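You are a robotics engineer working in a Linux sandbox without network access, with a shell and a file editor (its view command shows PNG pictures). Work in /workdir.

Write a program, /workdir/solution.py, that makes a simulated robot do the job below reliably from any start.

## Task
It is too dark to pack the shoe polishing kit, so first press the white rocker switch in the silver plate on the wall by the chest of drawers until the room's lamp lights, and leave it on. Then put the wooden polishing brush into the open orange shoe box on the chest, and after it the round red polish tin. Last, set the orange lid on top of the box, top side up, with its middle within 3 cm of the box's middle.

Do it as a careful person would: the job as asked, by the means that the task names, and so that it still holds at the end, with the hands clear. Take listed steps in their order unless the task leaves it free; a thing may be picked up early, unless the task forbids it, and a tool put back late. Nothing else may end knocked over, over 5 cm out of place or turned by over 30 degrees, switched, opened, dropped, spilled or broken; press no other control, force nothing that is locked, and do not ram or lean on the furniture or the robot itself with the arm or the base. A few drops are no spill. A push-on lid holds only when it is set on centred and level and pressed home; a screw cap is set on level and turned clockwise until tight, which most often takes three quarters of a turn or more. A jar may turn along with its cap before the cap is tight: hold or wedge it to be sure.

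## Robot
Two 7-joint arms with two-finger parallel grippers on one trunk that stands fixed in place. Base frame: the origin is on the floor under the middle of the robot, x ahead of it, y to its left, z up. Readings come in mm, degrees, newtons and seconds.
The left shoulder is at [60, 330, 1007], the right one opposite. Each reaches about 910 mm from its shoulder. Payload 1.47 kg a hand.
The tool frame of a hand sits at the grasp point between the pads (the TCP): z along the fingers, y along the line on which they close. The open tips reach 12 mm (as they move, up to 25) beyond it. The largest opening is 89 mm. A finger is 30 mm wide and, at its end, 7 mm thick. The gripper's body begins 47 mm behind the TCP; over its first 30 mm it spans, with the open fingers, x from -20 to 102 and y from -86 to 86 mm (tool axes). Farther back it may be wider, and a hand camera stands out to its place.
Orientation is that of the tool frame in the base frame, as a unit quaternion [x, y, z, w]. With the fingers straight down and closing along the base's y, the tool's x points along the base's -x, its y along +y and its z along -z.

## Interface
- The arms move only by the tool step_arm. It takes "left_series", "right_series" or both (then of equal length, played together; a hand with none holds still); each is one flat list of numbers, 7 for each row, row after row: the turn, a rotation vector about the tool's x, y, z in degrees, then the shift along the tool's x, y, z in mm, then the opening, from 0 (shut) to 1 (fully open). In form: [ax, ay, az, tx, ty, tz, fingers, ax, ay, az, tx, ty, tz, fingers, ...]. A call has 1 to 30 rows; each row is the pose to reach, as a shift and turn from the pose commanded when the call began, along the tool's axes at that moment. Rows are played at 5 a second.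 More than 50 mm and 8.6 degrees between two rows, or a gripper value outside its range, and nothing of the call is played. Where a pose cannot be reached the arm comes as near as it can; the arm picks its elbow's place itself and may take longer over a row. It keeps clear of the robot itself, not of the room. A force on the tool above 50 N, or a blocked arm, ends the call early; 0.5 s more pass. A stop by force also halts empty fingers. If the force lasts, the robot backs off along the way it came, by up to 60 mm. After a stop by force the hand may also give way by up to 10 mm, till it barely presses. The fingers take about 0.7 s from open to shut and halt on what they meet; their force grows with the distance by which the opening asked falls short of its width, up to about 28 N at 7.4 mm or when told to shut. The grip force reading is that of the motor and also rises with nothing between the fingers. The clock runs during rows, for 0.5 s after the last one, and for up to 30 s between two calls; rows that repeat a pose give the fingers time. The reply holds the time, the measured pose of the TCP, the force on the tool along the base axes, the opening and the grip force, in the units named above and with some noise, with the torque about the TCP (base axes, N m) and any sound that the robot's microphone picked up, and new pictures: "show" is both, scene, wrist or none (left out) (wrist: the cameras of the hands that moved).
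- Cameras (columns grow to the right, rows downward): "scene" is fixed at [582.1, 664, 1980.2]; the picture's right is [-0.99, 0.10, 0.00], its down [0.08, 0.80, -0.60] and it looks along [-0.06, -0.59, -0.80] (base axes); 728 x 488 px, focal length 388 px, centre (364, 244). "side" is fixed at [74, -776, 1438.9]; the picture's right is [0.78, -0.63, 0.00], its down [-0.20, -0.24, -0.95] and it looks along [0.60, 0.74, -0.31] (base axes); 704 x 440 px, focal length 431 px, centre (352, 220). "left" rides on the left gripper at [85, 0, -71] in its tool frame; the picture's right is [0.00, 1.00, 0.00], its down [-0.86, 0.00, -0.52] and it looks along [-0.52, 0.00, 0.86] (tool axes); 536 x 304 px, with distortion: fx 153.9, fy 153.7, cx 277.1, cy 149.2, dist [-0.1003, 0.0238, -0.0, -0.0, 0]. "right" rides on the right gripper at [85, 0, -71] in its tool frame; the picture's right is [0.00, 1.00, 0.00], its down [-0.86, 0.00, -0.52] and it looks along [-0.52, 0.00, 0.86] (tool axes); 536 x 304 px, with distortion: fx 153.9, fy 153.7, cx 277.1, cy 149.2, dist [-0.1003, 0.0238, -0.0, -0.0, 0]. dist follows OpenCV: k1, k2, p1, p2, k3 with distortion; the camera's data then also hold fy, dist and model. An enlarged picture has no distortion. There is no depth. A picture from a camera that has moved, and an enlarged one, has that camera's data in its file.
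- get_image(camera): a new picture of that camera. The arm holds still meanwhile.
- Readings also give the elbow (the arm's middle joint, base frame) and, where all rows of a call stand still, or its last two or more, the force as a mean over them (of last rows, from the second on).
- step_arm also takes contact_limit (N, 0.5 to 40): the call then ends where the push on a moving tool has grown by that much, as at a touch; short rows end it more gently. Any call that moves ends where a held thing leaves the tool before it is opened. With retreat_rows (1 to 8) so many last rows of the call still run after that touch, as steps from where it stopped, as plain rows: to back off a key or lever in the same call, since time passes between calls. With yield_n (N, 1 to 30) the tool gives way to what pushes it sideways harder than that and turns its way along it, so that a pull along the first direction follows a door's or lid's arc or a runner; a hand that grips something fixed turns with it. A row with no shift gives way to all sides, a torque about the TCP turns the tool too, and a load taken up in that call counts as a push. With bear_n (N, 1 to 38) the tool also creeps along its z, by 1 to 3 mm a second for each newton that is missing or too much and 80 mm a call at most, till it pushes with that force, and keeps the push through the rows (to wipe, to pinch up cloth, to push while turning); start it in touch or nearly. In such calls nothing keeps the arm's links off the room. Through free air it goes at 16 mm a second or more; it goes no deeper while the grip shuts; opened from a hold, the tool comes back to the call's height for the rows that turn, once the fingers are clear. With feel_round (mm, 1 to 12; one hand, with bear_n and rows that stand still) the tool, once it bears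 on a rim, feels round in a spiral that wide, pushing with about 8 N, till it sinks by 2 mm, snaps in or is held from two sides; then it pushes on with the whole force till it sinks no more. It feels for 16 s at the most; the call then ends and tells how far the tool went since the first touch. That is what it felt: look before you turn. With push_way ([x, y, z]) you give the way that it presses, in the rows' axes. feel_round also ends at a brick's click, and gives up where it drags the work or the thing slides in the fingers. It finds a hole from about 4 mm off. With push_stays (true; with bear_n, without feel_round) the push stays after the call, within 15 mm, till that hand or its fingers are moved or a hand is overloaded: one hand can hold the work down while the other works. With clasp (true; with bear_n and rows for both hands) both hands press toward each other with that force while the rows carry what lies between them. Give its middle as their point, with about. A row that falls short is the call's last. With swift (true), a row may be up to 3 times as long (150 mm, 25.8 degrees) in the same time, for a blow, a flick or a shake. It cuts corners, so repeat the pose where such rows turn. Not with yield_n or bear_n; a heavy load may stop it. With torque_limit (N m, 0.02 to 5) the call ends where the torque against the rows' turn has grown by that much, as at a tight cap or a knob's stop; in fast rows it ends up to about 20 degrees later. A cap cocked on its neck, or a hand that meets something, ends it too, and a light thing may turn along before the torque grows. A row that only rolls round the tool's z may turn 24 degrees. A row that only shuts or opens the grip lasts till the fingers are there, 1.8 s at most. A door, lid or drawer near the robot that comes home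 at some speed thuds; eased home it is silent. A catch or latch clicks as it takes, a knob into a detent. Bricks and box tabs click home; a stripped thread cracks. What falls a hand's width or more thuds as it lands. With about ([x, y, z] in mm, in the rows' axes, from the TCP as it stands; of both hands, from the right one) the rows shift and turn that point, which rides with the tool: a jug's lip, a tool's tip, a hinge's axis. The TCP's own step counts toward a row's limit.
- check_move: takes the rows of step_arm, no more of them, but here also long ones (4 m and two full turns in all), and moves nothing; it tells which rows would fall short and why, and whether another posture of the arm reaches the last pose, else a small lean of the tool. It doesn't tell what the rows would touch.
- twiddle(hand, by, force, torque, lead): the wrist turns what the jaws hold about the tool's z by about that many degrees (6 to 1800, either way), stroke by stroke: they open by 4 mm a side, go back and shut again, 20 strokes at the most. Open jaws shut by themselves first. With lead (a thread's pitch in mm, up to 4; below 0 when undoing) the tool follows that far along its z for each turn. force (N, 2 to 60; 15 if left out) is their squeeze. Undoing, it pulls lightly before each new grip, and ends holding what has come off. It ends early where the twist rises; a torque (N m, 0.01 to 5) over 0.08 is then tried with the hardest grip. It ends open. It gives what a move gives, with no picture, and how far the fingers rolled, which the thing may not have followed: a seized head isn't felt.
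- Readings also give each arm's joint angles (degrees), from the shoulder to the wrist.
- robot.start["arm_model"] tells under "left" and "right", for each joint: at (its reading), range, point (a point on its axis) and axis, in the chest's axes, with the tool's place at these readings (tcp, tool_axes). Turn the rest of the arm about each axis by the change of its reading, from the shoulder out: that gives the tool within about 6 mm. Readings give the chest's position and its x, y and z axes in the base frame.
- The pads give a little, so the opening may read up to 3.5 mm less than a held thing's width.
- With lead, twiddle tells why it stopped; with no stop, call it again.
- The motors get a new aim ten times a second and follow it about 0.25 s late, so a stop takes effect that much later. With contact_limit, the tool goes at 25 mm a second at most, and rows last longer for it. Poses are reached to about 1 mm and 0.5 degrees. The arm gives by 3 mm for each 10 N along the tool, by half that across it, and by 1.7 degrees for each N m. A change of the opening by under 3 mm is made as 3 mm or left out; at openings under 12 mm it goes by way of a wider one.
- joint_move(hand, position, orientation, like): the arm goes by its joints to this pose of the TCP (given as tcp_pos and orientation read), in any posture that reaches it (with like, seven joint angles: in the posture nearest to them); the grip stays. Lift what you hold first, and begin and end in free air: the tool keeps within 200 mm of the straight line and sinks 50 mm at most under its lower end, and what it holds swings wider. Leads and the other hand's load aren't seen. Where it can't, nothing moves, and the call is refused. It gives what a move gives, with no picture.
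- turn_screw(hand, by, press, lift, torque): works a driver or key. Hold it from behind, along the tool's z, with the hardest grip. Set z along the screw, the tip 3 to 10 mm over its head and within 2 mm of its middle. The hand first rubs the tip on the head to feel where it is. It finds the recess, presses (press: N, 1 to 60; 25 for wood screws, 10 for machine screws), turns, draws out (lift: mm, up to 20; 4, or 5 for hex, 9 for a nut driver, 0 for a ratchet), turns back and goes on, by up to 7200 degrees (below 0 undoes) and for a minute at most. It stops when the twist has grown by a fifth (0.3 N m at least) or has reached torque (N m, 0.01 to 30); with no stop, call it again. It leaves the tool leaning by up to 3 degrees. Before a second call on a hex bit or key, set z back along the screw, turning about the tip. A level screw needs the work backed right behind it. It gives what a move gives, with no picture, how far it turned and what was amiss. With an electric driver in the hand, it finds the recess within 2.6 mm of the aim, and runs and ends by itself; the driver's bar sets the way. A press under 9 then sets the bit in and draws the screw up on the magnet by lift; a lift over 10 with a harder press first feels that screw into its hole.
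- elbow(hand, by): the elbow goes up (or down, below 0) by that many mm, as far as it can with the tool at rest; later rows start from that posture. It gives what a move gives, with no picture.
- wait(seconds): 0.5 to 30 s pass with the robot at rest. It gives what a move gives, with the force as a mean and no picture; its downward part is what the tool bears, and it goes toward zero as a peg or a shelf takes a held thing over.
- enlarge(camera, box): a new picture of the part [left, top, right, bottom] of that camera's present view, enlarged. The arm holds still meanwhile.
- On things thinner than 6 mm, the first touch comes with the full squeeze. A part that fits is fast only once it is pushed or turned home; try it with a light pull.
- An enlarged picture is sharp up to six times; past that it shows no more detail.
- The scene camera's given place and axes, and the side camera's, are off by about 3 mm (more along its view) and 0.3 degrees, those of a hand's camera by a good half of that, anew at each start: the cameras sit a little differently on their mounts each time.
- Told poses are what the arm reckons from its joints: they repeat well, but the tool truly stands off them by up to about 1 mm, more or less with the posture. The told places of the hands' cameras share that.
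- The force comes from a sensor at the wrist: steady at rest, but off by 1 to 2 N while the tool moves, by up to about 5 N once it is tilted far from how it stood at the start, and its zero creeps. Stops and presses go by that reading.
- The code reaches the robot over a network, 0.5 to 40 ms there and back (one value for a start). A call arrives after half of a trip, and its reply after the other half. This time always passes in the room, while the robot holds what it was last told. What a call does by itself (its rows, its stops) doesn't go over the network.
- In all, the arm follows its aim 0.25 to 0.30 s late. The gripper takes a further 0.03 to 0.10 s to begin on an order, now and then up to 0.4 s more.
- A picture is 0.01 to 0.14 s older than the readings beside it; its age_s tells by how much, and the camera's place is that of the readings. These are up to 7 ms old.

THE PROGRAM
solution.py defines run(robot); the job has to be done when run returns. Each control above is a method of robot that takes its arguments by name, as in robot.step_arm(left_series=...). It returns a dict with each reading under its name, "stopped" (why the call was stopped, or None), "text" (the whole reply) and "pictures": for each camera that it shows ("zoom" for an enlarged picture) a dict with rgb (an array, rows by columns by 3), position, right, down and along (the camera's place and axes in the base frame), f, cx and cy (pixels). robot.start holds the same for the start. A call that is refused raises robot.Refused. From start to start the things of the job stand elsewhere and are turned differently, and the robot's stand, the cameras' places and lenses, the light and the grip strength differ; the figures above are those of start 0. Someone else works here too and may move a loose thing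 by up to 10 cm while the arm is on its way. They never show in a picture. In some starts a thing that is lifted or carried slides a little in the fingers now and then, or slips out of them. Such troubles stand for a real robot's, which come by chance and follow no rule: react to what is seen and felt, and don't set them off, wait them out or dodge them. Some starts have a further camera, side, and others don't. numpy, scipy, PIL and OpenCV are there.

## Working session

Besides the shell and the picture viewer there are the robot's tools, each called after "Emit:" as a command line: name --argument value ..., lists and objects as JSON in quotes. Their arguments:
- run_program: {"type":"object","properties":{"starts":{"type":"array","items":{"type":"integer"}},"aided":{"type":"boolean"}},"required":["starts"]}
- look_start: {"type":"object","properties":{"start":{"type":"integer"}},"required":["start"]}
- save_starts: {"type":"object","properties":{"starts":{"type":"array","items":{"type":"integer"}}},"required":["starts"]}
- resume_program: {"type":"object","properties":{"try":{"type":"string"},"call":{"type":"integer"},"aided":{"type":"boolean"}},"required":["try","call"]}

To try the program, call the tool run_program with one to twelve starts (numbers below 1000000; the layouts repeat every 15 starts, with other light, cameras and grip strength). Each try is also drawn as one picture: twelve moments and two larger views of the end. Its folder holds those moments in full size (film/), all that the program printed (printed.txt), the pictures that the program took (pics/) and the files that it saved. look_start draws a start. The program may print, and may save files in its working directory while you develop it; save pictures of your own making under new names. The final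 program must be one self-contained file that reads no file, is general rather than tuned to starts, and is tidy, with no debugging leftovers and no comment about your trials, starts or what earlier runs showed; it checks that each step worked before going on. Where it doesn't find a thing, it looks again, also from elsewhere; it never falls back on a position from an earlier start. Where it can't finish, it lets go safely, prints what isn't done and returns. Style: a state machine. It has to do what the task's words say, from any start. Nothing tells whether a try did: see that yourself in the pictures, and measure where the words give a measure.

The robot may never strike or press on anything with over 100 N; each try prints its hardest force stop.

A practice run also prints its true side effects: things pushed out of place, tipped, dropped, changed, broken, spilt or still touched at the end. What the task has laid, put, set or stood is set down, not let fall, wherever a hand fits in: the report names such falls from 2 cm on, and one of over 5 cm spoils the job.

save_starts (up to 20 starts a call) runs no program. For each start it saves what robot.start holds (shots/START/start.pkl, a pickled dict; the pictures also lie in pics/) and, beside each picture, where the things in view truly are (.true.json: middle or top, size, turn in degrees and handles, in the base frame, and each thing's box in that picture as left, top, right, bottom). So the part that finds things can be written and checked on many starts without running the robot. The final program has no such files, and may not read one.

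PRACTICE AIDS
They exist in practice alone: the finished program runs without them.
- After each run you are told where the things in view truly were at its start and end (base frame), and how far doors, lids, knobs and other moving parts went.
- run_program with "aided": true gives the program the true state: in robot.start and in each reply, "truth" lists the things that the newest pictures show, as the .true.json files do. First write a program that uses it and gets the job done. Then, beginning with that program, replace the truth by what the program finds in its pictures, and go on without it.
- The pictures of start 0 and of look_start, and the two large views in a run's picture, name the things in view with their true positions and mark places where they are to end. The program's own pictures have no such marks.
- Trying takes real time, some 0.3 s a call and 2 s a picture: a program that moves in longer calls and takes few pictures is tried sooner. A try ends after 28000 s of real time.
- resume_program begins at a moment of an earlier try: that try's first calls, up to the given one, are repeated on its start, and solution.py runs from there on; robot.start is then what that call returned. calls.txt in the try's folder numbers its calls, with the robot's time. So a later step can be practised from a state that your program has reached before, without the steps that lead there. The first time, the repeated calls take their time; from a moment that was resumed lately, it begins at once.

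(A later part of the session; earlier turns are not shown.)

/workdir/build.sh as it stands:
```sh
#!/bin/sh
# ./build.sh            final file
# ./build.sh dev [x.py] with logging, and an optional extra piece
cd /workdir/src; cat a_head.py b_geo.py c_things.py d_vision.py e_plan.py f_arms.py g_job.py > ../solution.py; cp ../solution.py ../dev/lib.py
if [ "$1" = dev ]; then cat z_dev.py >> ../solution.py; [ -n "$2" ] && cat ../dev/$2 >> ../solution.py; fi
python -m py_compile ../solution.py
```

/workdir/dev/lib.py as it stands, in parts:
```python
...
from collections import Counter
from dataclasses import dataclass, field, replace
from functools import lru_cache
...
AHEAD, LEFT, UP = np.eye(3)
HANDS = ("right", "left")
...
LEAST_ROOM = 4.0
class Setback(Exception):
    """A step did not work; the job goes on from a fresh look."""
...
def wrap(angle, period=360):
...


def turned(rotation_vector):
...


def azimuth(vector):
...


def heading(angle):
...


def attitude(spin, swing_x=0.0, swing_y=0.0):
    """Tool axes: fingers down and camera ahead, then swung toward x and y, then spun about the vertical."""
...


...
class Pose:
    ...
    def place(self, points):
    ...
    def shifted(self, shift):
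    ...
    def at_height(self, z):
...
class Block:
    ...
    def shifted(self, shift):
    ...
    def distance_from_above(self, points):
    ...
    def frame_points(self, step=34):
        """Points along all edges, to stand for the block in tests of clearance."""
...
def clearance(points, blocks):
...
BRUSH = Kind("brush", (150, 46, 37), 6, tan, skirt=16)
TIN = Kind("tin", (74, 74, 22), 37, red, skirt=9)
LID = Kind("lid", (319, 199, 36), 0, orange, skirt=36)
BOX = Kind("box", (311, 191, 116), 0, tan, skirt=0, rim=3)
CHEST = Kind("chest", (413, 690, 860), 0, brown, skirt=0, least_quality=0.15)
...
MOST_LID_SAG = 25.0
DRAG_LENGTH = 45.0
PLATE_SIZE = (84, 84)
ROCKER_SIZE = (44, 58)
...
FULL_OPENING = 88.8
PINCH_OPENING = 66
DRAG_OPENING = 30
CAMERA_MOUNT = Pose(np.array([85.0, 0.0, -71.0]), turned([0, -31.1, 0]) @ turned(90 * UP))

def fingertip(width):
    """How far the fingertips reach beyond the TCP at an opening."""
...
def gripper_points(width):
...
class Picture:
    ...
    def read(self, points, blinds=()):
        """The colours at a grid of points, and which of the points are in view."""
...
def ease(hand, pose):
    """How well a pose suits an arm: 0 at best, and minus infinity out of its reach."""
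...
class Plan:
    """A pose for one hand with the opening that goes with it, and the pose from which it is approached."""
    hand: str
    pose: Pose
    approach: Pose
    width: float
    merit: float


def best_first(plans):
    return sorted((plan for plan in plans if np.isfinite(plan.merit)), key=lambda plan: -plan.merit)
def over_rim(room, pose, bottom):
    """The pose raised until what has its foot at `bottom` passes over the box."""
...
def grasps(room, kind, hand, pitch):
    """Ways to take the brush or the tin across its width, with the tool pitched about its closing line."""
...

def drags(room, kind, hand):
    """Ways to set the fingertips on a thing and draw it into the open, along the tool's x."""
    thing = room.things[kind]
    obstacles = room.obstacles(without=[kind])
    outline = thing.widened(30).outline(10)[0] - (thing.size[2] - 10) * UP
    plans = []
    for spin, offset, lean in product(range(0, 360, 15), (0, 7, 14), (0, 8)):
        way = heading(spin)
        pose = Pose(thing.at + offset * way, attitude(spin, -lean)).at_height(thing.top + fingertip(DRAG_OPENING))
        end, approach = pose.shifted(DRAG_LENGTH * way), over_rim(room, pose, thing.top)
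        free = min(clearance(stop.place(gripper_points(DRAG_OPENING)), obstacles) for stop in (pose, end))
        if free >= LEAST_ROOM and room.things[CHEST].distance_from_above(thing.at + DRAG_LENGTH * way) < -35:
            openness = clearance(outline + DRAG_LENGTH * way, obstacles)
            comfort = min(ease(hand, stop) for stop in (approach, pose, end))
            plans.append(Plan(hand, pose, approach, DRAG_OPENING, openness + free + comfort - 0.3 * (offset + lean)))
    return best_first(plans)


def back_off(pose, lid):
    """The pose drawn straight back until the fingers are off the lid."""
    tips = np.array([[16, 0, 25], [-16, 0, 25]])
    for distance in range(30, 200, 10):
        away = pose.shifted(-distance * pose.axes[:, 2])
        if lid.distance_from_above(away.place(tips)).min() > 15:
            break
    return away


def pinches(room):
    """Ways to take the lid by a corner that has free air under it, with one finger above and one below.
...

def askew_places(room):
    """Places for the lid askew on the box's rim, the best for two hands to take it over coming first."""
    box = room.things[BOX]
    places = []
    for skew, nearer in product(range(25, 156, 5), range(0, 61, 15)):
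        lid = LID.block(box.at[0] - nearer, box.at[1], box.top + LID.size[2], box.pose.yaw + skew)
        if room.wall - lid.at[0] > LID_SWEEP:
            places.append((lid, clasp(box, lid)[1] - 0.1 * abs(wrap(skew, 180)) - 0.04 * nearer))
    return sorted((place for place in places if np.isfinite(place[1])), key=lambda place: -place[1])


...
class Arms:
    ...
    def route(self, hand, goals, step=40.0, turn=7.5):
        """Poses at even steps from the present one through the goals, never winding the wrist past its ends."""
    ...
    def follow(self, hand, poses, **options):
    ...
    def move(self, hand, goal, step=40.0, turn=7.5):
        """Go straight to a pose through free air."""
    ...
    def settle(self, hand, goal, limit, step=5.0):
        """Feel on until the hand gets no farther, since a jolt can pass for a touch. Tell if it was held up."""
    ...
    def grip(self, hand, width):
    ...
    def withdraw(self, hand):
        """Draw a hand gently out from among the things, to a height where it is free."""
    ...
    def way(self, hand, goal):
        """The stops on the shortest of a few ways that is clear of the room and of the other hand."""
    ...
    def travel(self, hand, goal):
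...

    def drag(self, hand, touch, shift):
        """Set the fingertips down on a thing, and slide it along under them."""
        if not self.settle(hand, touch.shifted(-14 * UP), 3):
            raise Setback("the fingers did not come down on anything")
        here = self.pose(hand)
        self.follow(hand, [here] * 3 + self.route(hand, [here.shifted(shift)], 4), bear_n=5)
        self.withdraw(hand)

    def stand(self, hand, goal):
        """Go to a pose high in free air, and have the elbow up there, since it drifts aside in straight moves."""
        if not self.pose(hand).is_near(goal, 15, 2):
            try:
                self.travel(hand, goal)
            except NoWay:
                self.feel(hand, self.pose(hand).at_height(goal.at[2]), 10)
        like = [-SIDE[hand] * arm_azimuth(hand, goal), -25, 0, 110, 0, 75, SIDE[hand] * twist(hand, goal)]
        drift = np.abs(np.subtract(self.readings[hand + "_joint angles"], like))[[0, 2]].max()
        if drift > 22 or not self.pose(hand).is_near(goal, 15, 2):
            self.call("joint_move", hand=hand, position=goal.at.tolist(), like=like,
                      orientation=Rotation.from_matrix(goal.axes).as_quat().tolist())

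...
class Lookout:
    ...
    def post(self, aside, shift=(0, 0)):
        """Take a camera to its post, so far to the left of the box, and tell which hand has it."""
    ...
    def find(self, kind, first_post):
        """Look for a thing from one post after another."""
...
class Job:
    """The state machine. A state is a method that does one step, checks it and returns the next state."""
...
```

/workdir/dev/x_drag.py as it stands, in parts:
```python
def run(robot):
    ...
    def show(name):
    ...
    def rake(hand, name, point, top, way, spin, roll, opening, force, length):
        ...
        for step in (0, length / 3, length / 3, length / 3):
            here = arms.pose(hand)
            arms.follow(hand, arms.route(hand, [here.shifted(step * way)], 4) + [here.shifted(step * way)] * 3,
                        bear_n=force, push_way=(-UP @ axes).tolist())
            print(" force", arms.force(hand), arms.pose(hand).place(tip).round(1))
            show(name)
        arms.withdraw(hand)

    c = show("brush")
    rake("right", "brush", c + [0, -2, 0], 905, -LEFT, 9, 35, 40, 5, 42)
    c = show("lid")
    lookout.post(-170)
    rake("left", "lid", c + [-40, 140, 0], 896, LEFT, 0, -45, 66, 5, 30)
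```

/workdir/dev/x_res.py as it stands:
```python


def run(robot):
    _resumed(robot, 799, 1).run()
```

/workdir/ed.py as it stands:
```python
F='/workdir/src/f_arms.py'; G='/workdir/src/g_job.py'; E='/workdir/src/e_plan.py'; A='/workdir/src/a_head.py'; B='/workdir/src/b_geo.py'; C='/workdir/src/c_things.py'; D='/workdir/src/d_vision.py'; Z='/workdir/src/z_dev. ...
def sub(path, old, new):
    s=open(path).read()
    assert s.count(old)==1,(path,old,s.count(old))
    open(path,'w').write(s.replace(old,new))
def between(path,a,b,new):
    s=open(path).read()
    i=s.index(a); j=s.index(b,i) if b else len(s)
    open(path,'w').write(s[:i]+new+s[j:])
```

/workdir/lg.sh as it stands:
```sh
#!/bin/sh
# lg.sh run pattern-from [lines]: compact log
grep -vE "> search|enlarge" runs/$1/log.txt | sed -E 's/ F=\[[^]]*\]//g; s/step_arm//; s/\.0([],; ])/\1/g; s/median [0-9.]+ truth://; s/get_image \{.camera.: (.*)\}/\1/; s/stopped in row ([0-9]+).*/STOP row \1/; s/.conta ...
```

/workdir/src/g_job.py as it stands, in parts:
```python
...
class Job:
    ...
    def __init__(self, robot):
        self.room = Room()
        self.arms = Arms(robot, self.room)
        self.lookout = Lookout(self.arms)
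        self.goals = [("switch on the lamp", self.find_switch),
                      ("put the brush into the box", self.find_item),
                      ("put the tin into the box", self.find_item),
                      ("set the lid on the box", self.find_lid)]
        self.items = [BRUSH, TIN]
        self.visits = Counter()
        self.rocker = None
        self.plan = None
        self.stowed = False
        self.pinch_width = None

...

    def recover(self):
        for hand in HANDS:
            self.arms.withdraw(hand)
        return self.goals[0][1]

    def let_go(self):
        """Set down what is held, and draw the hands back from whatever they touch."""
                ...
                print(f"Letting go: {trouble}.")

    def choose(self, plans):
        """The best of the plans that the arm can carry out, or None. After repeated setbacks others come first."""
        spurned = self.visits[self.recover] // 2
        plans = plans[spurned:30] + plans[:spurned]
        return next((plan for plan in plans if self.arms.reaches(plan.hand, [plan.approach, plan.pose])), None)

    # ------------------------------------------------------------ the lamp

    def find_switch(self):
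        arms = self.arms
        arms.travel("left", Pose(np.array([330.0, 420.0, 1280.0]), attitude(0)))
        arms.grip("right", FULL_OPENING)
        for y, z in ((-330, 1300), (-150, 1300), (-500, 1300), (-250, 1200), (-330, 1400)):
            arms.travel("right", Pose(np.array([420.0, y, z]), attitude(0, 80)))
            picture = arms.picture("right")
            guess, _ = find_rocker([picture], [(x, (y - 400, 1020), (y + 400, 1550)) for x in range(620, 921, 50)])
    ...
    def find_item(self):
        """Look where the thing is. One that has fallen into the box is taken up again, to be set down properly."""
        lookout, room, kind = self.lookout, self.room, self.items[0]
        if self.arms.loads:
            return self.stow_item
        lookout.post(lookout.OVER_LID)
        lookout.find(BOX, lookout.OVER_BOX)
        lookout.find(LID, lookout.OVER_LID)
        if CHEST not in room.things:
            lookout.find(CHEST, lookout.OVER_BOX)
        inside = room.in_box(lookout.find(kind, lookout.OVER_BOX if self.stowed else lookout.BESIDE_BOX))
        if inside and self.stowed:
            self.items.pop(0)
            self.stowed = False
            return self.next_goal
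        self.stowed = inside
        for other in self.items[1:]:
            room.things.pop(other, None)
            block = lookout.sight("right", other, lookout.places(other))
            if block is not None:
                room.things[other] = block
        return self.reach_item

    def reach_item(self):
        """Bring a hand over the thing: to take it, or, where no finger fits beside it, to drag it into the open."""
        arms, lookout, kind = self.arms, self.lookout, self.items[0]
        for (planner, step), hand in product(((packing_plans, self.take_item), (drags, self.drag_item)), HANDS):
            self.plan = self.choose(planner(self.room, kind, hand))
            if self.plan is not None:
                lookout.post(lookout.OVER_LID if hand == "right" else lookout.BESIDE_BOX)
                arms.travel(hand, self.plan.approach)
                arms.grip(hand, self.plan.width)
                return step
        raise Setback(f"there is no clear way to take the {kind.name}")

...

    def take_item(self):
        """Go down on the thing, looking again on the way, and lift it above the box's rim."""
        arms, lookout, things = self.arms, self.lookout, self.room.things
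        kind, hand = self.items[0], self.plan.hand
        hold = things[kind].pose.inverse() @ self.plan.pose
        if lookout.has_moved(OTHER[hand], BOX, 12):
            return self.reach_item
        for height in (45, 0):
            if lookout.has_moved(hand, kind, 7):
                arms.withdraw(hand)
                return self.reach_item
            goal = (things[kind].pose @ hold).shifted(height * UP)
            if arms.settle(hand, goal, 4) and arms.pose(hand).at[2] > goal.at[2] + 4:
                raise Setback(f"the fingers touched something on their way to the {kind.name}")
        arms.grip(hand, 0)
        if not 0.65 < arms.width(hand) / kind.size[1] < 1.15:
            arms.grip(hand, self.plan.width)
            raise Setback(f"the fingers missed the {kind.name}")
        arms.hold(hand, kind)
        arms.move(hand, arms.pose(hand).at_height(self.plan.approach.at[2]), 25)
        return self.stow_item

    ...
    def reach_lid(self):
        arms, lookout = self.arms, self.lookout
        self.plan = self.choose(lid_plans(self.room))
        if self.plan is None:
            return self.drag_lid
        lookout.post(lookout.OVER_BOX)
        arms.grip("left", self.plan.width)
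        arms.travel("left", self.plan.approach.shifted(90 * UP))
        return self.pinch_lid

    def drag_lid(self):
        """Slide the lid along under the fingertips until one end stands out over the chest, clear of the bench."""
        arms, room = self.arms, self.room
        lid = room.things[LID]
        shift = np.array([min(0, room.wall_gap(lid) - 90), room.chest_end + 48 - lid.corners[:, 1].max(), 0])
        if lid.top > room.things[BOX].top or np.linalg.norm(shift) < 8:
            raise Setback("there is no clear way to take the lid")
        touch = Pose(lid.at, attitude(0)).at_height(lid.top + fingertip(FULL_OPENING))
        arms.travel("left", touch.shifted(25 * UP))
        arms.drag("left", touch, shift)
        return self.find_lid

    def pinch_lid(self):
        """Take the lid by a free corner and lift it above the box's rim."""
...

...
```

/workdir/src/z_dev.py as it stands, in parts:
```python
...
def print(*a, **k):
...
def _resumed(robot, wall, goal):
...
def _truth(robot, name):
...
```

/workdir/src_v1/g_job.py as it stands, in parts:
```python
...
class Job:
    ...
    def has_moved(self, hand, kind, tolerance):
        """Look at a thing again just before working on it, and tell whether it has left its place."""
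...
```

Emit:
resume_program --try "027_start19" --call 56 --aided true

```text
start 19: the program ran to its end; ended at 141 s after 50 calls; force stops 0; side effects: black polishing brush was let fall 3 cm into its place; picture: runs/029_start19/film.png
truly, at the start (base frame, mm): light switch rocker middle [786.0, -280.0, 1243.0], turned to -7.0 degrees (shut -7.0, open 7.0); black polishing brush middle [531.0, -73.0, 878.0], turned 12.0 degrees; shoe box middle [536.0, 80.0, 918.0], turned -180.0 degrees; sealed shoe polish tin middle [697.0, -156.0, 871.0], turned 85.0 degrees; box lid middle [536.0, 370.0, 878.0], turned 90.0 degrees
truly, at the end (base frame, mm): light switch rocker middle [786.0, -280.0, 1243.0], turned to 7.0 degrees (shut -7.0, open 7.0); black polishing brush middle [519.0, -48.0, 882.0], turned 7.0 degrees; shoe box middle [536.0, 81.0, 918.0], turned -180.0 degrees; sealed shoe polish tin middle [697.0, -156.0, 871.0], turned 85.0 degrees; box lid middle [533.0, 391.0, 878.0], turned 89.0 degrees
truly, parts that move: light switch rocker turns from -7 (shut) to 7 (open) degrees: -7 at the start, -7 to 7 on the way, 7 at the end; top chest drawer slides from 0 (shut) to 313 (open) mm: 0 at the start, 0 to 0 on the way, 0 at the end; second chest drawer slides from 0 (shut) to 313 (open) mm: 0 at the start, 0 to 0 on the way, 0 at the end
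brush [521.0, -50.0, 882.0] 9.0 79
lean [-0.09  0.57 -0.82]
touched True [521.  -52.3 904.6]
 force [-1.  -1.6  5.1] [521.1 -53.  904.2]
brush [521.0, -50.0, 882.0] 9.0 79
 force [-1.8 -1.6  6. ] [521.3 -66.6 896.5]
brush [521.0, -50.0, 882.0] 9.0 79
 force [-0.3 -2.3  4.6] [521.5 -81.5 893. ]
brush [522.0, -58.0, 886.0] 9.0 58
 force [ 0.6 -1.4  2.9] [521.9 -95.8 884.1]
brush [519.0, -48.0, 882.0] 7.0 79
lid [536.0, 370.0, 878.0] 90.0 0
lean [ 0.   -0.71 -0.71]
touched True [495.7 510.4 894. ]
 force [-0.8 -0.2  5.5] [495.7 510.6 893.4]
lid [536.0, 370.0, 878.0] 90.0 0
 force [-0.5  0.   3.7] [496.1 521.1 890.3]
lid [535.0, 378.0, 903.0] 90.0 12
 force [0.6 1.1 3.1] [496.  530.6 886.9]
lid [535.0, 388.0, 909.0] 90.0 15
 force [0.3 1.4 2.2] [495.7 540.2 882. ]
lid [535.0, 400.0, 915.0] 90.0 20
```

```bash
cd /workdir && python - <<'EOF'
s=open('dev/x_drag.py').read()
s=s[:s.index('    c = show("brush")')]+'''    c = show("lid")
    lookout.post(-170)
    rake("left", "lid", c + [0, -20, 0], 896, LEFT, 0, 0.01, 66, 6, 21)
    c = show("lid")
    rake("left", "lid", c + [-65, 20, 0], 896, LEFT, -90, 28, 54, 6, 21)
    c = show("lid")
    rake("left", "lid", c + [-65, 0, 0], 896, -AHEAD, -90, 28, 54, 6, 21)
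'''
open('dev/x_drag.py','w').write(s)
EOF
./build.sh dev x_drag.py
```

```text
(no output)
```

Emit:
resume_program --try "027_start19" --call 56 --aided true

```text
start 19: the program ran to its end; ended at 152 s after 61 calls; force stops 0; side effects: black polishing brush was let fall 3 cm into its place; picture: runs/030_start19/film.png
truly, at the start (base frame, mm): light switch rocker middle [786.0, -280.0, 1243.0], turned to -7.0 degrees (shut -7.0, open 7.0); black polishing brush middle [531.0, -73.0, 878.0], turned 12.0 degrees; shoe box middle [536.0, 80.0, 918.0], turned -180.0 degrees; sealed shoe polish tin middle [697.0, -156.0, 871.0], turned 85.0 degrees; box lid middle [536.0, 370.0, 878.0], turned 90.0 degrees
truly, at the end (base frame, mm): light switch rocker middle [786.0, -280.0, 1243.0], turned to 7.0 degrees (shut -7.0, open 7.0); black polishing brush middle [521.0, -50.0, 882.0], turned 9.0 degrees; shoe box middle [536.0, 80.0, 918.0], turned -180.0 degrees; sealed shoe polish tin middle [697.0, -156.0, 871.0], turned 85.0 degrees; box lid middle [519.0, 405.0, 878.0], turned 90.0 degrees; top chest drawer middle [514.0, 150.0, 733.0], slid to 0.0 (shut 0.0, open 313.0)
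truly, parts that move: light switch rocker turns from -7 (shut) to 7 (open) degrees: -7 at the start, -7 to 7 on the way, 7 at the end; top chest drawer slides from 0 (shut) to 313 (open) mm: 0 at the start, 0 to 0 on the way, 0 at the end; second chest drawer slides from 0 (shut) to 313 (open) mm: 0 at the start, 0 to 0 on the way, 0 at the end
lid [536.0, 370.0, 878.0] 90.0 0
lean [ 0.  0. -1.]
touched True [536.1 349.6 895.3]
 force [-2.8 -0.2  7.2] [536.3 349.3 895. ]
lid [536.0, 370.0, 878.0] 90.0 0
 force [-0.1 -2.8  6.6] [537.4 355.3 894.8]
lid [537.0, 374.0, 878.0] 90.0 0
 force [ 0.1 -2.7  6. ] [537.4 363.1 894.9]
lid [537.0, 380.0, 878.0] 90.0 0
 force [ 0.5 -2.6  6.2] [536.6 370.3 894.9]
lid [537.0, 384.0, 878.0] 90.0 0
lid [537.0, 384.0, 878.0] 90.0 0
lean [ 0.47  0.   -0.88]
touched True [472.9 404.8 894.4]
 force [-1.6 -0.4  6.1] [473.1 404.7 893.8]
lid [537.0, 384.0, 878.0] 90.0 0
 force [-1.4 -2.7  6.3] [473.7 410.7 894. ]
lid [538.0, 390.0, 878.0] 90.0 0
 force [ 0.2 -2.3  5.8] [474.2 418.  894. ]
lid [538.0, 397.0, 878.0] 90.0 0
 force [-0.6 -2.8  6.3] [473.7 425.1 893.6]
lid [538.0, 403.0, 878.0] 90.0 0
lid [537.0, 404.0, 878.0] 90.0 0
lean [ 0.47  0.   -0.88]
touched True [472.4 404.3 894.3]
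 force [-2.2 -1.   6.6] [472.8 404.4 894.1]
lid [538.0, 404.0, 878.0] 90.0 0
 force [ 1.7 -0.4  5.7] [466.9 404.1 893.7]
lid [533.0, 404.0, 878.0] 90.0 0
 force [ 0.8 -0.7  7.4] [459.9 404.4 893.6]
lid [527.0, 405.0, 878.0] 90.0 0
 force [ 2.2 -0.1  6. ] [453.  404.4 893.7]
lid [521.0, 405.0, 878.0] 90.0 0
```

```bash
cd /workdir && python - <<'EOF'
from ed import *
sub(C,"DRAG_OPENING = 30\n","")
sub(C,"DRAG_LENGTH = 45.0\n","")
between(E,"def drags(room","def back_off","")
sub(E,'''    """A pose for one hand with the opening that goes with it, and the pose from which it is approached."""''',
'''    """A pose for one hand, the pose from which it is approached, the opening, and how far it then draws a thing."""''')
sub(E,'''    merit: float

''','''    merit: float
    pull: float = 0.0

''')
sub(E,'''def askew_places(room):''','''def rakes(room, kind, hand):
    """Ways to draw a thing to where it can be taken: one pad's edge bears on it, the other finger hangs beside it."""
    thing, chest = room.things[kind], room.things[CHEST]
    obstacles = room.obstacles(without=[kind])
    opening = 2 * kind.size[2] - 16
    plans = []
    for side, pull in product(range(0, 360, 30 if kind is TIN else 90), (35, 60)):
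        out = heading(thing.pose.yaw + side)
        drawn = thing.shifted(pull * out)
        if chest.distance_from_above(drawn.at) > -35 or clearance(drawn.frame_points(), obstacles) < 0:
            continue
        later = replace(room, things={**room.things, kind: drawn})
        ways = len(pinches(later) if kind is LID else grasps(later, kind, hand, 0))
        for spin, inset in product((90, -90), opening * np.array([0.75, 0.65, 0.55, 0.45])):
            spot = thing.at + (thing.size[side // 90 % 2] / 2 - inset) * out
            tip = Pose(spot, turned(azimuth(out) * UP) @ turned(28 * LEFT)).at_height(thing.top)
            pose = tip @ Pose(np.array([opening / 2, 0, fingertip(opening)]), attitude(spin))
            stops = [pose, over_rim(room, pose, thing.bottom), pose.shifted(pull * out)]
            free = min(clearance(stop.place(gripper_points(opening)), obstacles) for stop in stops)
            if ways and free >= LEAST_ROOM and chest.distance_from_above(spot + pull * out) < 12:
                merit = np.log(ways) + min(ease(hand, stop) for stop in stops) + 0.3 * (free + inset) - 0.05 * pull
                plans.append(Plan(hand, pose, stops[1], opening, merit, pull))
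    return best_first(plans)


def askew_places(room):''')
between(F,"    def drag(self","    def stand(self","")
sub(G,"self.items = [BRUSH, TIN]","self.items = [BRUSH, TIN, LID]")
sub(G,"for other in self.items[1:]:","for other in self.items[1:-1]:")
between(G,'''    def reach_item(self):''','''    def take_item(self):''','''    def reach_item(self):
        return self.take_item if self.approach(packing_plans) else self.rake

''')
between(G,"    def drag_lid(self):","    def pinch_lid","")
sub(G,"return self.drag_lid","return self.rake")
sub(G,'''    # ------------------------------------------------------------ the lamp
''','''    def approach(self, planner):
        """Plan a step on the next thing, for either hand, and bring that hand over it. Tell whether there is a way."""
        arms, lookout = self.arms, self.lookout
        for hand in HANDS:
            self.plan = self.choose(planner(self.room, self.items[0], hand))
            if self.plan is not None:
                lookout.post(lookout.OVER_LID if hand == "right" else lookout.BESIDE_BOX)
                arms.travel(hand, self.plan.approach)
                arms.grip(hand, self.plan.width)
                return True
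        return False

    def rake(self):
        """Slide a thing that lies too awkwardly to be taken to a better place."""
        arms, kind = self.arms, self.items[0]
        if not self.approach(rakes):
            raise Setback(f"there is no clear way to take the {kind.name}")
        hand, touch = self.plan.hand, self.plan.pose
        if not self.lookout.has_moved(hand, kind, 12):
            if not arms.settle(hand, touch.shifted(-12 * UP), 3):
                raise Setback(f"the finger did not come down on the {kind.name}")
            start = arms.pose(hand)
            end = start.shifted(-self.plan.pull * heading(azimuth(touch.axes[:, 2])))
            arms.follow(hand, [start] * 2 + arms.route(hand, [end], 3), bear_n=4, push_way=(-UP @ touch.axes).tolist())
        return self.resume()

    # ------------------------------------------------------------ the lamp
''')
sub(G,'''    def recover(self):
        for hand in HANDS:''','''    def recover(self):
        return self.resume()

    def resume(self):
        for hand in HANDS:''')
sub(G,'''        return self.resume()

    # ---''','''        arms.withdraw(hand)
        return self.goals[0][1]

    # ---''')
sub(G,'''        return self.resume()

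    def resume(self):
''','')
EOF
./build.sh dev x_res.py; sed -n 28,90p src/g_job.py
```

```text
            self.visits[state] += 1
            if self.visits[state] > self.MOST_VISITS or self.visits[self.recover] > self.MOST_SETBACKS:
                self.let_go()
                break
            try:
                state = state()
            except (Setback, self.arms.robot.Refused) as trouble:
                print(f"Trying to {self.goals[0][0]}: {trouble}.")
                state = self.recover
        print("Not done: " + "; ".join(name for name, _ in self.goals) if self.goals else "The kit is packed.")

    def next_goal(self):
        self.goals.pop(0)
        self.visits.clear()
        return self.goals[0][1] if self.goals else None

    def recover(self):
        for hand in HANDS:
            self.arms.withdraw(hand)
        return self.goals[0][1]

    def let_go(self):
        """Set down what is held, and draw the hands back from whatever they touch."""
        arms = self.arms
        for hand in HANDS:
            try:
                if hand in arms.loads:
                    drop = self.room.things[arms.loads[hand].kind].bottom - self.room.table + 8
                    arms.settle(hand, arms.pose(hand).shifted(-drop * UP), 3)
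                    arms.release(hand, min(arms.width(hand) + 24, FULL_OPENING))
                arms.withdraw(hand)
            except (Setback, arms.robot.Refused) as trouble:
                print(f"Letting go: {trouble}.")

    def choose(self, plans):
        """The best of the plans that the arm can carry out, or None. After repeated setbacks others come first."""
        spurned = self.visits[self.recover] // 2
        plans = plans[spurned:30] + plans[:spurned]
        return next((plan for plan in plans if self.arms.reaches(plan.hand, [plan.approach, plan.pose])), None)

    def approach(self, planner):
        """Plan a step on the next thing, for either hand, and bring that hand over it. Tell whether there is a way."""
        arms, lookout = self.arms, self.lookout
        for hand in HANDS:
            self.plan = self.choose(planner(self.room, self.items[0], hand))
            if self.plan is not None:
                lookout.post(lookout.OVER_LID if hand == "right" else lookout.BESIDE_BOX)
                arms.travel(hand, self.plan.approach)
                arms.grip(hand, self.plan.width)
                return True
        return False

    def rake(self):
        """Slide a thing that lies too awkwardly to be taken to a better place."""
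        arms, kind = self.arms, self.items[0]
        if not self.approach(rakes):
            raise Setback(f"there is no clear way to take the {kind.name}")
        hand, touch = self.plan.hand, self.plan.pose
        if not self.lookout.has_moved(hand, kind, 12):
            if not arms.settle(hand, touch.shifted(-12 * UP), 3):
                raise Setback(f"the finger did not come down on the {kind.name}")
            start = arms.pose(hand)
            end = start.shifted(-self.plan.pull * heading(azimuth(touch.axes[:, 2])))
```

Emit:
resume_program --try "027_start19" --call 56 --aided true

```text
start 19: the program ran to its end; ended at 339 s after 249 calls; force stops 0; side effects: none; picture: runs/031_start19/film.png
truly, at the start (base frame, mm): light switch rocker middle [786.0, -280.0, 1243.0], turned to -7.0 degrees (shut -7.0, open 7.0); black polishing brush middle [531.0, -73.0, 878.0], turned 12.0 degrees; shoe box middle [536.0, 80.0, 918.0], turned -180.0 degrees; sealed shoe polish tin middle [697.0, -156.0, 871.0], turned 85.0 degrees; box lid middle [536.0, 370.0, 878.0], turned 90.0 degrees
truly, at the end (base frame, mm): light switch rocker middle [786.0, -280.0, 1243.0], turned to 7.0 degrees (shut -7.0, open 7.0); black polishing brush middle [469.0, 66.0, 886.0], turned 40.0 degrees; shoe box middle [529.0, 73.0, 918.0], turned 180.0 degrees; sealed shoe polish tin middle [610.0, 92.0, 875.0], turned 105.0 degrees; box lid middle [529.0, 73.0, 963.0], turned 0.0 degrees
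truly, parts that move: light switch rocker turns from -7 (shut) to 7 (open) degrees: -7 at the start, -7 to 7 on the way, 7 at the end; top chest drawer slides from 0 (shut) to 313 (open) mm: 0 at the start, 0 to 0 on the way, 0 at the end; second chest drawer slides from 0 (shut) to 313 (open) mm: 0 at the start, 0 to 0 on the way, 0 at the end
Trying to put the brush into the box: the brush slipped out of the fingers.
The kit is packed.
```

```bash
cd /workdir && ./lg.sh 031_start19 'reach_item -> rake' 62 200 | sed -E 's/ q=\[[^]]*\]//g; s/; box.*#/ #/' | grep -vE "(refine|find) (box|lid|tin)|'left'"; grep -E "> rake" runs/031_start19/log.txt
```

```text
  > reach_item -> rake
  > choose -> <plan right [528.6, -69.5, 902.2] [9, -0, 28] w=58 m=14.8>
#24 t=98   | r n=7 [528.1, -69.7, 1043.9] [9, 0, 28] w=88.8  
#25 t=100   | r n=2 [528, -69.8, 1043.9] [9, 0, 28] w=57.5  
  > approach -> True
    brush [521, -50, 882] 9 TILT 79 #26 'right'
  > refine brush -> (<[525.1, -56.2, 878.5] yaw 9.2>, 0.488)
  > refine brush -> (<[517.1, -45.7, 876.5] yaw 8.9>, 0.632)
  > look_again right brush -> True
#29 t=107  {lim 3} | r n=30 [528.8, -69.5, 906.4] [9, -0, 28] w=57.5 STOP row 30
#30 t=108  {lim 3} | r n=4 [528.5, -69.2, 896.3] [9, -0, 28] w=57.5 STOP row 4
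#31 t=110  {lim 3} | r n=2 [528.7, -69.4, 895.1] [9, 0, 28] w=57.5 STOP row 2
#32 t=113  {'bear_n': 4} | r n=14 [533.2, -104.5, 889.1] [9, 0, 28] w=58.5  
#33 t=120  {lim 10} | r n=30 [533.8, -104.8, 1034.7] [9, 0, 28] w=57.5  
#34 t=121  {lim 10} | r n=3 [532.6, -104, 1050.3] [9, 0, 28] w=57.5  
  > rake -> find_item
#36 t=123   | r n=7 [443.4, 79.6, 1195.4] [-0, 31, 0] w=57.5  
#37 t=124   | r n=2 [442.8, 80.2, 1194.7] [0, 31, -0] w=88.8  
    brush [528, -97, 882] 9 TILT 79 #38 'right'
#43 t=127   | r n=4 [443.6, -89.8, 1195.4] [0, 31, -0] w=88.8  
    brush [528, -97, 882] 9 TILT 79 #44 'right'
  > refine brush -> (<[530.6, -98.5, 878.5] yaw 8.6>, 0.485)
  > find brush -> <[530.6, -98.5, 878.5] yaw 8.6>
    brush [528, -97, 882] 9 TILT 79 #46 'right'
  > find_item -> reach_item
  > choose -> <plan right [530.9, -100.3, 894.7] [9, -0, 7] w=72 m=31.8>
#50 t=133   | r n=6 [531.6, -99.1, 1036.2] [9, 0, 7] w=88.8  
#51 t=135   | r n=2 [530.9, -100.1, 1035.1] [9, 0, 7] w=71.5  
  > approach -> True
  > reach_item -> take_item
  > look_again left box -> True
    brush [528, -97, 882] 9 TILT 79 #54 'right'
  > refine brush -> (<[528.9, -89.3, 878.5] yaw -3.4>, 0.250)
  > refine brush -> (<[526.5, -100, 876.5] yaw 9.2>, 0.906)
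  > look_again right brush -> True
#57 t=140  {lim 4} | r n=20 [528.9, -101.5, 939.8] [9, -0, 7] w=71.5  
    brush [528, -97, 882] 9 TILT 79 #58 'right'
  > refine brush -> (<[531.5, -102.7, 878.5] yaw 8.8>, 0.470)
  > refine brush -> (<[525.3, -100.8, 876.5] yaw 8.9>, 0.875)
  > look_again right brush -> True
#61 t=143  {lim 4} | r n=10 [526.7, -101.7, 894.7] [9, -0, 7] w=71.5  
#62 t=145   | r n=2 [526.6, -101.6, 894.5] [9, -0, 7] w=37.2  
#63 t=146   | r n=6 [526.6, -101.4, 995.2] [9, -0, 7] w=0 STOP row 5
Trying to put the brush into the box: the brush slipped out of the fingers.
#64 t=149  {lim 10} | r n=11 [526.3, -101.3, 1050.2] [9, -0, 7] w=0  
  > recover -> find_item
#66 t=151   | r n=6 [443, 81.1, 1195.1] [0, 31, 0] w=0  
#67 t=154   | r n=2 [442.9, 81.5, 1194.8] [0, 31, 0] w=88.8  
    brush [526, -97, 882] 9 TILT 79 #68 'right'
  > reach_item -> rake [0.8s]
  > rake -> find_item [0.8s]
```

```bash
cd /workdir && grep -nE "next_goal|stow_item -> " runs/027_start22/log.txt | head; grep -B12 "find_item -> next_goal" runs/027_start22/log.txt | grep -oE "^#[0-9]+ t=[0-9]+" | tr '\n' ' '; cat > dev/x_lidrake.py <<'EOF'


def run(robot):
    job = _resumed(robot, 799, 3)
    arms, room = job.arms, job.room
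    lid = room.things[LID]
    job.lookout.post(-170)
    tip = Pose(lid.at - 60 * AHEAD, turned(180 * UP) @ turned(28 * LEFT)).at_height(lid.top)
    pose = tip @ Pose(np.array([28, 0, fingertip(56)]), attitude(90))
    arms.grip("left", 56)
    arms.travel("left", pose.shifted(40 * UP))
    arms.settle("left", pose.shifted(-12 * UP), 3)
    start = arms.pose("left")
    arms.follow("left", [start] * 2 + arms.route("left", [start.shifted([60, -32, 0])], 3), bear_n=4, push_way=(-UP @ pose.axes).tolist())
    arms.withdraw("left")
    print(_truth(robot, "lid")["centre"])
    plain, n = Job.lid_sag, [0]

    def fake(self):
        n[0] += 1
        return 110.0 if n[0] in (14, 15) else plain(self)
    Job.lid_sag = fake
    job.run()
EOF
./build.sh dev x_lidrake.py
```

```text
20:  > press_switch -> next_goal [0.1s]
21:  > next_goal -> find_item [0.0s]
99:  > stow_item -> find_item [0.6s]
122:  > find_item -> next_goal [1.7s]
123:  > next_goal -> find_item [0.0s]
185:  > stow_item -> find_item [0.5s]
209:  > find_item -> next_goal [1.3s]
210:  > next_goal -> find_lid [0.0s]
324:  > find_lid -> next_goal [0.7s]
325:  > next_goal -> None [0.0s]
```

```bash
cd /workdir && sed -n '90,122p;176,209p' runs/027_start22/log.txt | grep -oE "^#[0-9]+ t=[0-9]+ [a-z_]+" | tr '\n' ';'
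```

```text
#60 t=89 step_arm;#61 t=90 step_arm;#62 t=91 step_arm;#63 t=93 step_arm;#65 t=96 step_arm;#66 t=97 step_arm;#101 t=126 step_arm;#102 t=127 step_arm;#103 t=128 step_arm;#104 t=130 step_arm;#106 t=133 step_arm;#107 t=135 joint_move;#108 t=136 step_arm;
```

Emit:
resume_program --try "027_start22" --call 108 --aided true

```text
start 22: the program ran to its end; ended at 362 s after 202 calls; force stops 0; side effects: none; picture: runs/032_start22/film.png
truly, at the start (base frame, mm): light switch rocker middle [786.0, -330.0, 1243.0], turned to -7.0 degrees (shut -7.0, open 7.0); black polishing brush middle [461.0, -200.0, 878.0], turned -158.0 degrees; shoe box middle [524.0, 30.0, 918.0], turned 180.0 degrees; sealed shoe polish tin middle [636.0, -199.0, 871.0], turned 107.0 degrees; box lid middle [524.0, 320.0, 878.0], turned 90.0 degrees
truly, at the end (base frame, mm): light switch rocker middle [786.0, -330.0, 1243.0], turned to 7.0 degrees (shut -7.0, open 7.0); black polishing brush middle [454.0, 17.0, 882.0], turned -140.0 degrees; shoe box middle [516.0, 24.0, 918.0], turned -180.0 degrees; sealed shoe polish tin middle [589.0, 44.0, 875.0], turned 127.0 degrees; box lid middle [515.0, 24.0, 963.0], turned 0.0 degrees
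truly, parts that move: light switch rocker turns from -7 (shut) to 7 (open) degrees: -7 at the start, -7 to 7 on the way, 7 at the end; top chest drawer slides from 0 (shut) to 313 (open) mm: 0 at the start, 0 to 0 on the way, 0 at the end; second chest drawer slides from 0 (shut) to 313 (open) mm: 0 at the start, 0 to 0 on the way, 0 at the end
The kit is packed.
```

```bash
cd /workdir && cat > st.sh <<'EOF'
#!/bin/sh
# states of a run in one line
grep -E "^  > [a-z_]+ -> [a-z_]+ \[|^Trying" runs/$1/log.txt | grep -v "next_goal ->" | sed -E 's/  > [a-z_]+ -> ([a-z_]+) .*/\1/; s/Trying to [^:]*: (.*)/(\1)/' | tr '\n' ' '; echo
EOF
chmod +x st.sh; ./st.sh 032_start22; grep -oE "lid \[[^;]*;" runs/032_start22/log.txt | uniq | tr '\n' ' '; grep -E "choose|bear_n.: 4" runs/032_start22/log.txt | cut -c1-120
```

```text
reach_lid rake find_lid reach_lid pinch_lid carry_lid return_lid lay_lid find_lid reach_lid pinch_lid carry_lid lay_lid find_lid clasp_lid seat_lid find_lid next_goal 
lid [524.0, 320.0, 878.0] 90.0; lid [575.0, 297.0, 878.0] 90.0; lid [573.0, 312.0, 878.0] 90.0; lid [573.0, 311.0, 1034.0] 90.0; lid [574.0, 312.0, 878.0] 90.0; lid [573.0, 309.0, 1035.0] 89.0; lid [573.0, 309.0, 1034.0] 89.0; lid [523.0, 29.0, 1034.0] 40.0; lid [522.0, 29.0, 994.0] 40.0; lid [515.0, 24.0, 963.0] 0.0; #18 t=155 step_arm {'bear_n': 4} | l n=25 [489.6, 289.1, 900.0] [-90.0, -0.0, 28.0] w=57.2 F=[-2.5, 0.8, 4.4] q=[3.0, -1
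  > choose -> None [0.0s]
  > choose -> None [0.0s]
  > choose -> <plan left [573.8, 450.7, 901.9] [1.0, -0.0, -28.0] w=56 m=17.7> [0.0s]
#44 t=190 step_arm {'bear_n': 4} | l n=14 [573.3, 485.6, 899.3] [1.0, 0.0, -28.0] w=57.2 F=[-2.0, -1.5, 4.5] q=[-19.0, 2
  > choose -> <plan left [473.4, 477.2, 880.0] [30.0, -0.0, -90.0] w=66 m=18.9> [0.0s]
  > choose -> <plan left [586.0, 213.8, 995.1] [-20.0, 0.0, -90.0] w=66 m=7.7> [0.0s]
  > choose -> <plan left [474.5, 477.0, 880.0] [30.0, -0.0, -90.0] w=66 m=18.7> [0.0s]
  > choose -> <plan left [586.2, 213.4, 994.8] [-20.0, 0.0, -90.0] w=66 m=7.7> [0.0s]
```

```bash
cd /workdir && cat > dev/x_left.py <<'EOF'


HANDS = ("left", "right")


def run(robot):
    job = _resumed(robot, 799, 1)
    job.goals = job.goals[:2]
    job.run()
EOF
./build.sh dev x_left.py
```

```text
(no output)
```

Emit:
resume_program --try "027_start22" --call 66 --aided true

```text
start 22: the program ran to its end; ended at 199 s after 154 calls; force stops 0; side effects: none; picture: runs/033_start22/film.png
truly, at the start (base frame, mm): light switch rocker middle [786.0, -330.0, 1243.0], turned to -7.0 degrees (shut -7.0, open 7.0); black polishing brush middle [461.0, -200.0, 878.0], turned -158.0 degrees; shoe box middle [524.0, 30.0, 918.0], turned 180.0 degrees; sealed shoe polish tin middle [636.0, -199.0, 871.0], turned 107.0 degrees; box lid middle [524.0, 320.0, 878.0], turned 90.0 degrees
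truly, at the end (base frame, mm): light switch rocker middle [786.0, -330.0, 1243.0], turned to 7.0 degrees (shut -7.0, open 7.0); black polishing brush middle [459.0, 39.0, 882.0], turned 140.0 degrees; shoe box middle [524.0, 30.0, 918.0], turned -180.0 degrees; sealed shoe polish tin middle [636.0, -199.0, 871.0], turned 107.0 degrees; box lid middle [524.0, 320.0, 878.0], turned 90.0 degrees
truly, parts that move: light switch rocker turns from -7 (shut) to 7 (open) degrees: -7 at the start, -7 to 7 on the way, 7 at the end; top chest drawer slides from 0 (shut) to 313 (open) mm: 0 at the start, 0 to 0 on the way, 0 at the end; second chest drawer slides from 0 (shut) to 313 (open) mm: 0 at the start, 0 to 0 on the way, 0 at the end
Trying to put the tin into the box: the left hand has no clear way.
Trying to put the tin into the box: the left hand has no clear way.
Trying to put the tin into the box: the left hand has no clear way.
Trying to put the tin into the box: the left hand has no clear way.
Trying to put the tin into the box: the left hand has no clear way.
Trying to put the tin into the box: the left hand has no clear way.
Trying to put the tin into the box: the left hand has no clear way.
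Trying to put the tin into the box: the left hand has no clear way.
Not done: put the tin into the box
```

```bash
cd /workdir && ./st.sh 033_start22; grep -oE "(brush|tin) \[[^;]*;" runs/033_start22/log.txt | sort -s -k1,1 | uniq | tr '\n' ' '; grep -E "choose" runs/033_start22/log.txt | cut -c1-120
```

```text
reach_item take_item stow_item find_item next_goal reach_item (the left hand has no clear way.) find_item reach_item (the left hand has no clear way.) find_item reach_item (the left hand has no clear way.) find_item reach_item (the left hand has no clear way.) find_item reach_item (the left hand has no clear way.) find_item reach_item (the left hand has no clear way.) find_item reach_item (the left hand has no clear way.) find_item reach_item (the left hand has no clear way.) 
brush [463.0, 23.0, 882.0] -140.0; brush [463.0, 24.0, 1019.0] -140.0; brush [460.0, 38.0, 1024.0] 140.0; brush [459.0, 39.0, 882.0] 140.0; tin [636.0, -199.0, 871.0] 107.0;   > choose -> <plan left [462.0, 22.4, 894.2] [41.0, 0.0, 0.0] w=72 m=34.5> [0.0s]
  > choose -> <plan left [458.8, 39.4, 894.8] [-40.0, -0.0, -0.0] w=58 m=16.1> [0.0s]
  > choose -> <plan left [631.6, -193.8, 887.1] [-45.0, 30.0, 0.0] w=88.8 m=25.4> [0.0s]
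  > choose -> <plan left [631.5, -193.5, 887.1] [-45.0, 30.0, 0.0] w=88.8 m=25.4> [0.0s]
  > choose -> <plan left [631.6, -193.8, 887.1] [-45.0, 30.0, 0.0] w=88.8 m=25.4> [0.0s]
  > choose -> <plan left [631.6, -194.0, 887.1] [-45.0, 30.0, 0.0] w=88.8 m=25.4> [0.0s]
  > choose -> <plan left [631.8, -193.7, 887.1] [-45.0, 30.0, 0.0] w=88.8 m=25.4> [0.0s]
  > choose -> <plan left [631.5, -193.9, 887.1] [-45.0, 30.0, 0.0] w=88.8 m=25.4> [0.0s]
  > choose -> <plan left [631.7, -193.6, 887.1] [-45.0, 30.0, 0.0] w=88.8 m=25.4> [0.0s]
  > choose -> <plan left [631.0, -193.8, 887.1] [-45.0, 30.0, 0.0] w=88.8 m=25.5> [0.0s]
```

```bash
cd /workdir && python - <<'EOF'
from ed import *
sub(G,'''                arms.travel(hand, self.plan.approach)
                arms.grip(hand, self.plan.width)
                return True
''','''                with suppress(NoWay):
                    arms.travel(hand, self.plan.approach)
                    arms.grip(hand, self.plan.width)
                    return True
''')
sub(A,"from dataclasses","from contextlib import suppress\nfrom dataclasses")
EOF
cat > dev/x_flip.py <<'EOF'


def run(robot):
    job = _resumed(robot, 799, 1)
    arms, lookout, room = job.arms, job.lookout, job.room
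    for k, post in ((BOX, 0), (LID, 290), (CHEST, 0), (BRUSH, -170), (TIN, -170)):
        lookout.find(k, post)

    def show(name):
        t = _truth(robot, name)
        print(name, t["centre"], t["yaw"], t.get("tilt"))
        return np.array(t["centre"], float), t["yaw"]

    def flip(name, first, second, at, z):
        c, yaw = show(name)
        axes = first(yaw)
        pose = Pose(c - 10 * axes[:, 2], axes).at_height(z)
        arms.grip("right", FULL_OPENING if name == "tin" else 72)
        arms.travel("right", pose.shifted(150 * UP))
        arms.move("right", pose, 15)
        arms.grip("right", 0)
        arms.move("right", pose.shifted(150 * UP), 20)
        goal = Pose(np.array(at, float), second(yaw))
        arms.move("right", goal.at_height(1040), 20)
        arms.move("right", goal, 20)
        arms.grip("right", FULL_OPENING)
        arms.move("right", goal.at_height(1100), 20)
        show(name)
        lookout.post(-170)

    flip("tin", lambda y: attitude(0, -25), lambda y: attitude(0, 100), [640, -170, 945], 889)
    for _ in range(2):
        flip("brush", lambda y: attitude(wrap(y, 180)), lambda y: attitude(0, 0, 80), [470, -150, 945], 893)
EOF
./build.sh dev x_flip.py; grep -n "press_switch -> next" -B3 runs/027_start22/log.txt | grep -oE "#[0-9]+"
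```

```text
#16
#17
#18
```

Emit:
resume_program --try "027_start22" --call 18 --aided true

```text
start 22: the program crashed; ended at 64 s after 27 calls; force stops 0; side effects: none; picture: runs/034_start22/film.png
truly, at the start (base frame, mm): light switch rocker middle [786.0, -330.0, 1243.0], turned to -7.0 degrees (shut -7.0, open 7.0); black polishing brush middle [461.0, -200.0, 878.0], turned -158.0 degrees; shoe box middle [524.0, 30.0, 918.0], turned 180.0 degrees; sealed shoe polish tin middle [636.0, -199.0, 871.0], turned 107.0 degrees; box lid middle [524.0, 320.0, 878.0], turned 90.0 degrees
truly, at the end (base frame, mm): light switch rocker middle [786.0, -330.0, 1243.0], turned to 7.0 degrees (shut -7.0, open 7.0); black polishing brush middle [461.0, -200.0, 878.0], turned -158.0 degrees; shoe box middle [524.0, 30.0, 918.0], turned 180.0 degrees; sealed shoe polish tin middle [636.0, -199.0, 871.0], turned 107.0 degrees; box lid middle [524.0, 320.0, 878.0], turned 90.0 degrees
truly, parts that move: light switch rocker turns from -7 (shut) to 7 (open) degrees: -7 at the start, -7 to 7 on the way, 7 at the end
tin [636.0, -199.0, 871.0] 107.0 0
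Traceback (most recent call last):
  File "solution.py", line 1629, in run
    flip("tin", lambda y: attitude(0, -25), lambda y: attitude(0, 100), [640, -170, 945], 889)
    ~~~~^^^^^^^^^^^^^^^^^^^^^^^^^^^^^^^^^^^^^^^^^^^^^^^^^^^^^^^^^^^^^^^^^^^^^^^^^^^^^^^^^^^^^^
  File "solution.py", line 1617, in flip
    arms.travel("right", pose.shifted(150 * UP))
    ~~~~~~~~~~~^^^^^^^^^^^^^^^^^^^^^^^^^^^^^^^^^
  File "solution.py", line 962, in travel
    for stop in self.way(hand, goal):
                ~~~~~~~~^^^^^^^^^^^^
  File "solution.py", line 959, in way
    raise NoWay(f"the {hand} hand has no clear way")
<run_path>.NoWay: the right hand has no clear way
```

```bash
cd /workdir && sed -i 's/attitude(0, -25), lambda y: attitude(0, 100), \[640, -170, 945\]/attitude(80, -20), lambda y: attitude(80, 108), [620, -215, 935]/' dev/x_flip.py && ./build.sh dev x_flip.py
```

```text
(no output)
```

Emit:
resume_program --try "027_start22" --call 18 --aided true

```text
start 22: the program crashed; ended at 103 s after 42 calls; force stops 0; side effects: none; picture: runs/035_start22/film.png
truly, at the start (base frame, mm): light switch rocker middle [786.0, -330.0, 1243.0], turned to -7.0 degrees (shut -7.0, open 7.0); black polishing brush middle [461.0, -200.0, 878.0], turned -158.0 degrees; shoe box middle [524.0, 30.0, 918.0], turned 180.0 degrees; sealed shoe polish tin middle [636.0, -199.0, 871.0], turned 107.0 degrees; box lid middle [524.0, 320.0, 878.0], turned 90.0 degrees
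truly, at the end (base frame, mm): light switch rocker middle [786.0, -330.0, 1243.0], turned to 7.0 degrees (shut -7.0, open 7.0); black polishing brush middle [500.0, -171.0, 878.0], turned -158.0 degrees; shoe box middle [524.0, 31.0, 918.0], turned -180.0 degrees; sealed shoe polish tin middle [621.0, -219.0, 871.0], turned -122.0 degrees; box lid middle [524.0, 320.0, 878.0], turned 90.0 degrees; top chest drawer middle [514.0, 100.0, 733.0], slid to 0.0 (shut 0.0, open 313.0)
truly, parts that move: light switch rocker turns from -7 (shut) to 7 (open) degrees: -7 at the start, -7 to 7 on the way, 7 at the end; top chest drawer slides from 0 (shut) to 313 (open) mm: 0 at the start, 0 to 0 on the way, 0 at the end
tin [636.0, -199.0, 871.0] 107.0 0
tin [621.0, -219.0, 871.0] -122.0 180
brush [461.0, -200.0, 878.0] -158.0 0
Traceback (most recent call last):
  File "solution.py", line 1631, in run
    flip("brush", lambda y: attitude(wrap(y, 180)), lambda y: attitude(0, 0, 80), [470, -150, 945], 893)
    ~~~~^^^^^^^^^^^^^^^^^^^^^^^^^^^^^^^^^^^^^^^^^^^^^^^^^^^^^^^^^^^^^^^^^^^^^^^^^^^^^^^^^^^^^^^^^^^^^^^^
  File "solution.py", line 1620, in flip
    arms.move("right", pose.shifted(150 * UP), 20)
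    ~~~~~~~~~^^^^^^^^^^^^^^^^^^^^^^^^^^^^^^^^^^^^^
  File "solution.py", line 897, in move
    raise Setback(f"the {hand} hand was stopped on its way")
<run_path>.Setback: the right hand was stopped on its way
```

```bash
cd /workdir && tail -14 runs/035_start22/log.txt | sed -E 's/ q=\[[^]]*\]//g' | cut -c1-190; tail -12 runs/035_start22/calls.txt | tr '\n' ';'
```

```text
#26 t=78 step_arm  | r n=18 [619.7, -214.6, 1041.4] [80.0, 108.0, -1.0] w=73.6 F=[0.6, -0.8, -0.1]  
#27 t=80 step_arm  | r n=6 [620.5, -215.0, 934.2] [80.0, 108.0, -1.0] w=73.6 F=[0.3, -0.8, 0.1]  
#28 t=81 step_arm  | r n=2 [620.4, -215.0, 934.1] [80.0, 108.0, -0.0] w=88.8 F=[-0.1, -0.5, 0.5]  
#29 t=83 step_arm  | r n=9 [620.3, -214.8, 1099.8] [80.0, 108.0, 0.0] w=88.8 F=[-0.2, -0.7, 0.6]  
tin [621.0, -219.0, 871.0] -122.0 180
#31 t=88 step_arm  | r n=20 [442.4, -139.6, 1196.6] [0.0, 31.0, -0.0] w=88.8 F=[-0.3, 0.5, -0.2]  
#32 t=90 joint_move  | r n=0 [443.2, -138.7, 1195.3] [0.0, 31.0, -0.0] w=88.8 F=[-0.2, -0.1, 0.3]  
brush [461.0, -200.0, 878.0] -158.0 0
#33 t=91 step_arm  | r n=2 [443.0, -138.7, 1195.4] [0.0, 31.0, -0.0] w=71.6 F=[-0.3, 0.0, 0.1]  
#35 t=93 step_arm  | r n=7 [460.8, -200.3, 1043.1] [22.0, 0.0, 0.0] w=71.6 F=[-0.5, -0.1, 0.2]  
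#36 t=96 step_arm  | r n=11 [461.8, -197.8, 896.0] [22.0, 0.0, 0.0] w=75.6 F=[-0.5, 2.1, 4.7]  
#37 t=97 step_arm  | r n=1 [461.4, -199.9, 892.8] [22.0, 0.0, 0.0] w=76.0 F=[-0.3, 2.8, 5.4]  
#38 t=102 step_arm  | r n=2 [461.0, -201.2, 891.3] [22.0, 0.0, -0.0] w=33.6 F=[-0.9, 0.6, 4.9]  
#39 t=103 step_arm  | r n=8 [460.1, -201.4, 928.3] [22.0, -0.0, -0.0] w=33.6 F=[-0.4, 0.2, -0.2] stopped in row 3 (right hand): the held thing left the tool; the commanded  
49 83.4 s get_image;50 83.4 s check_move;51 88.1 s step_arm;52 90.0 s joint_move;53 90.0 s get_image;54 91.2 s step_arm;55 91.2 s check_move;56 93.2 s step_arm;57 96.0 s step_arm;58 96.8 s step_arm;59 102.5 s step_arm;60 103.4 s step_arm;
```

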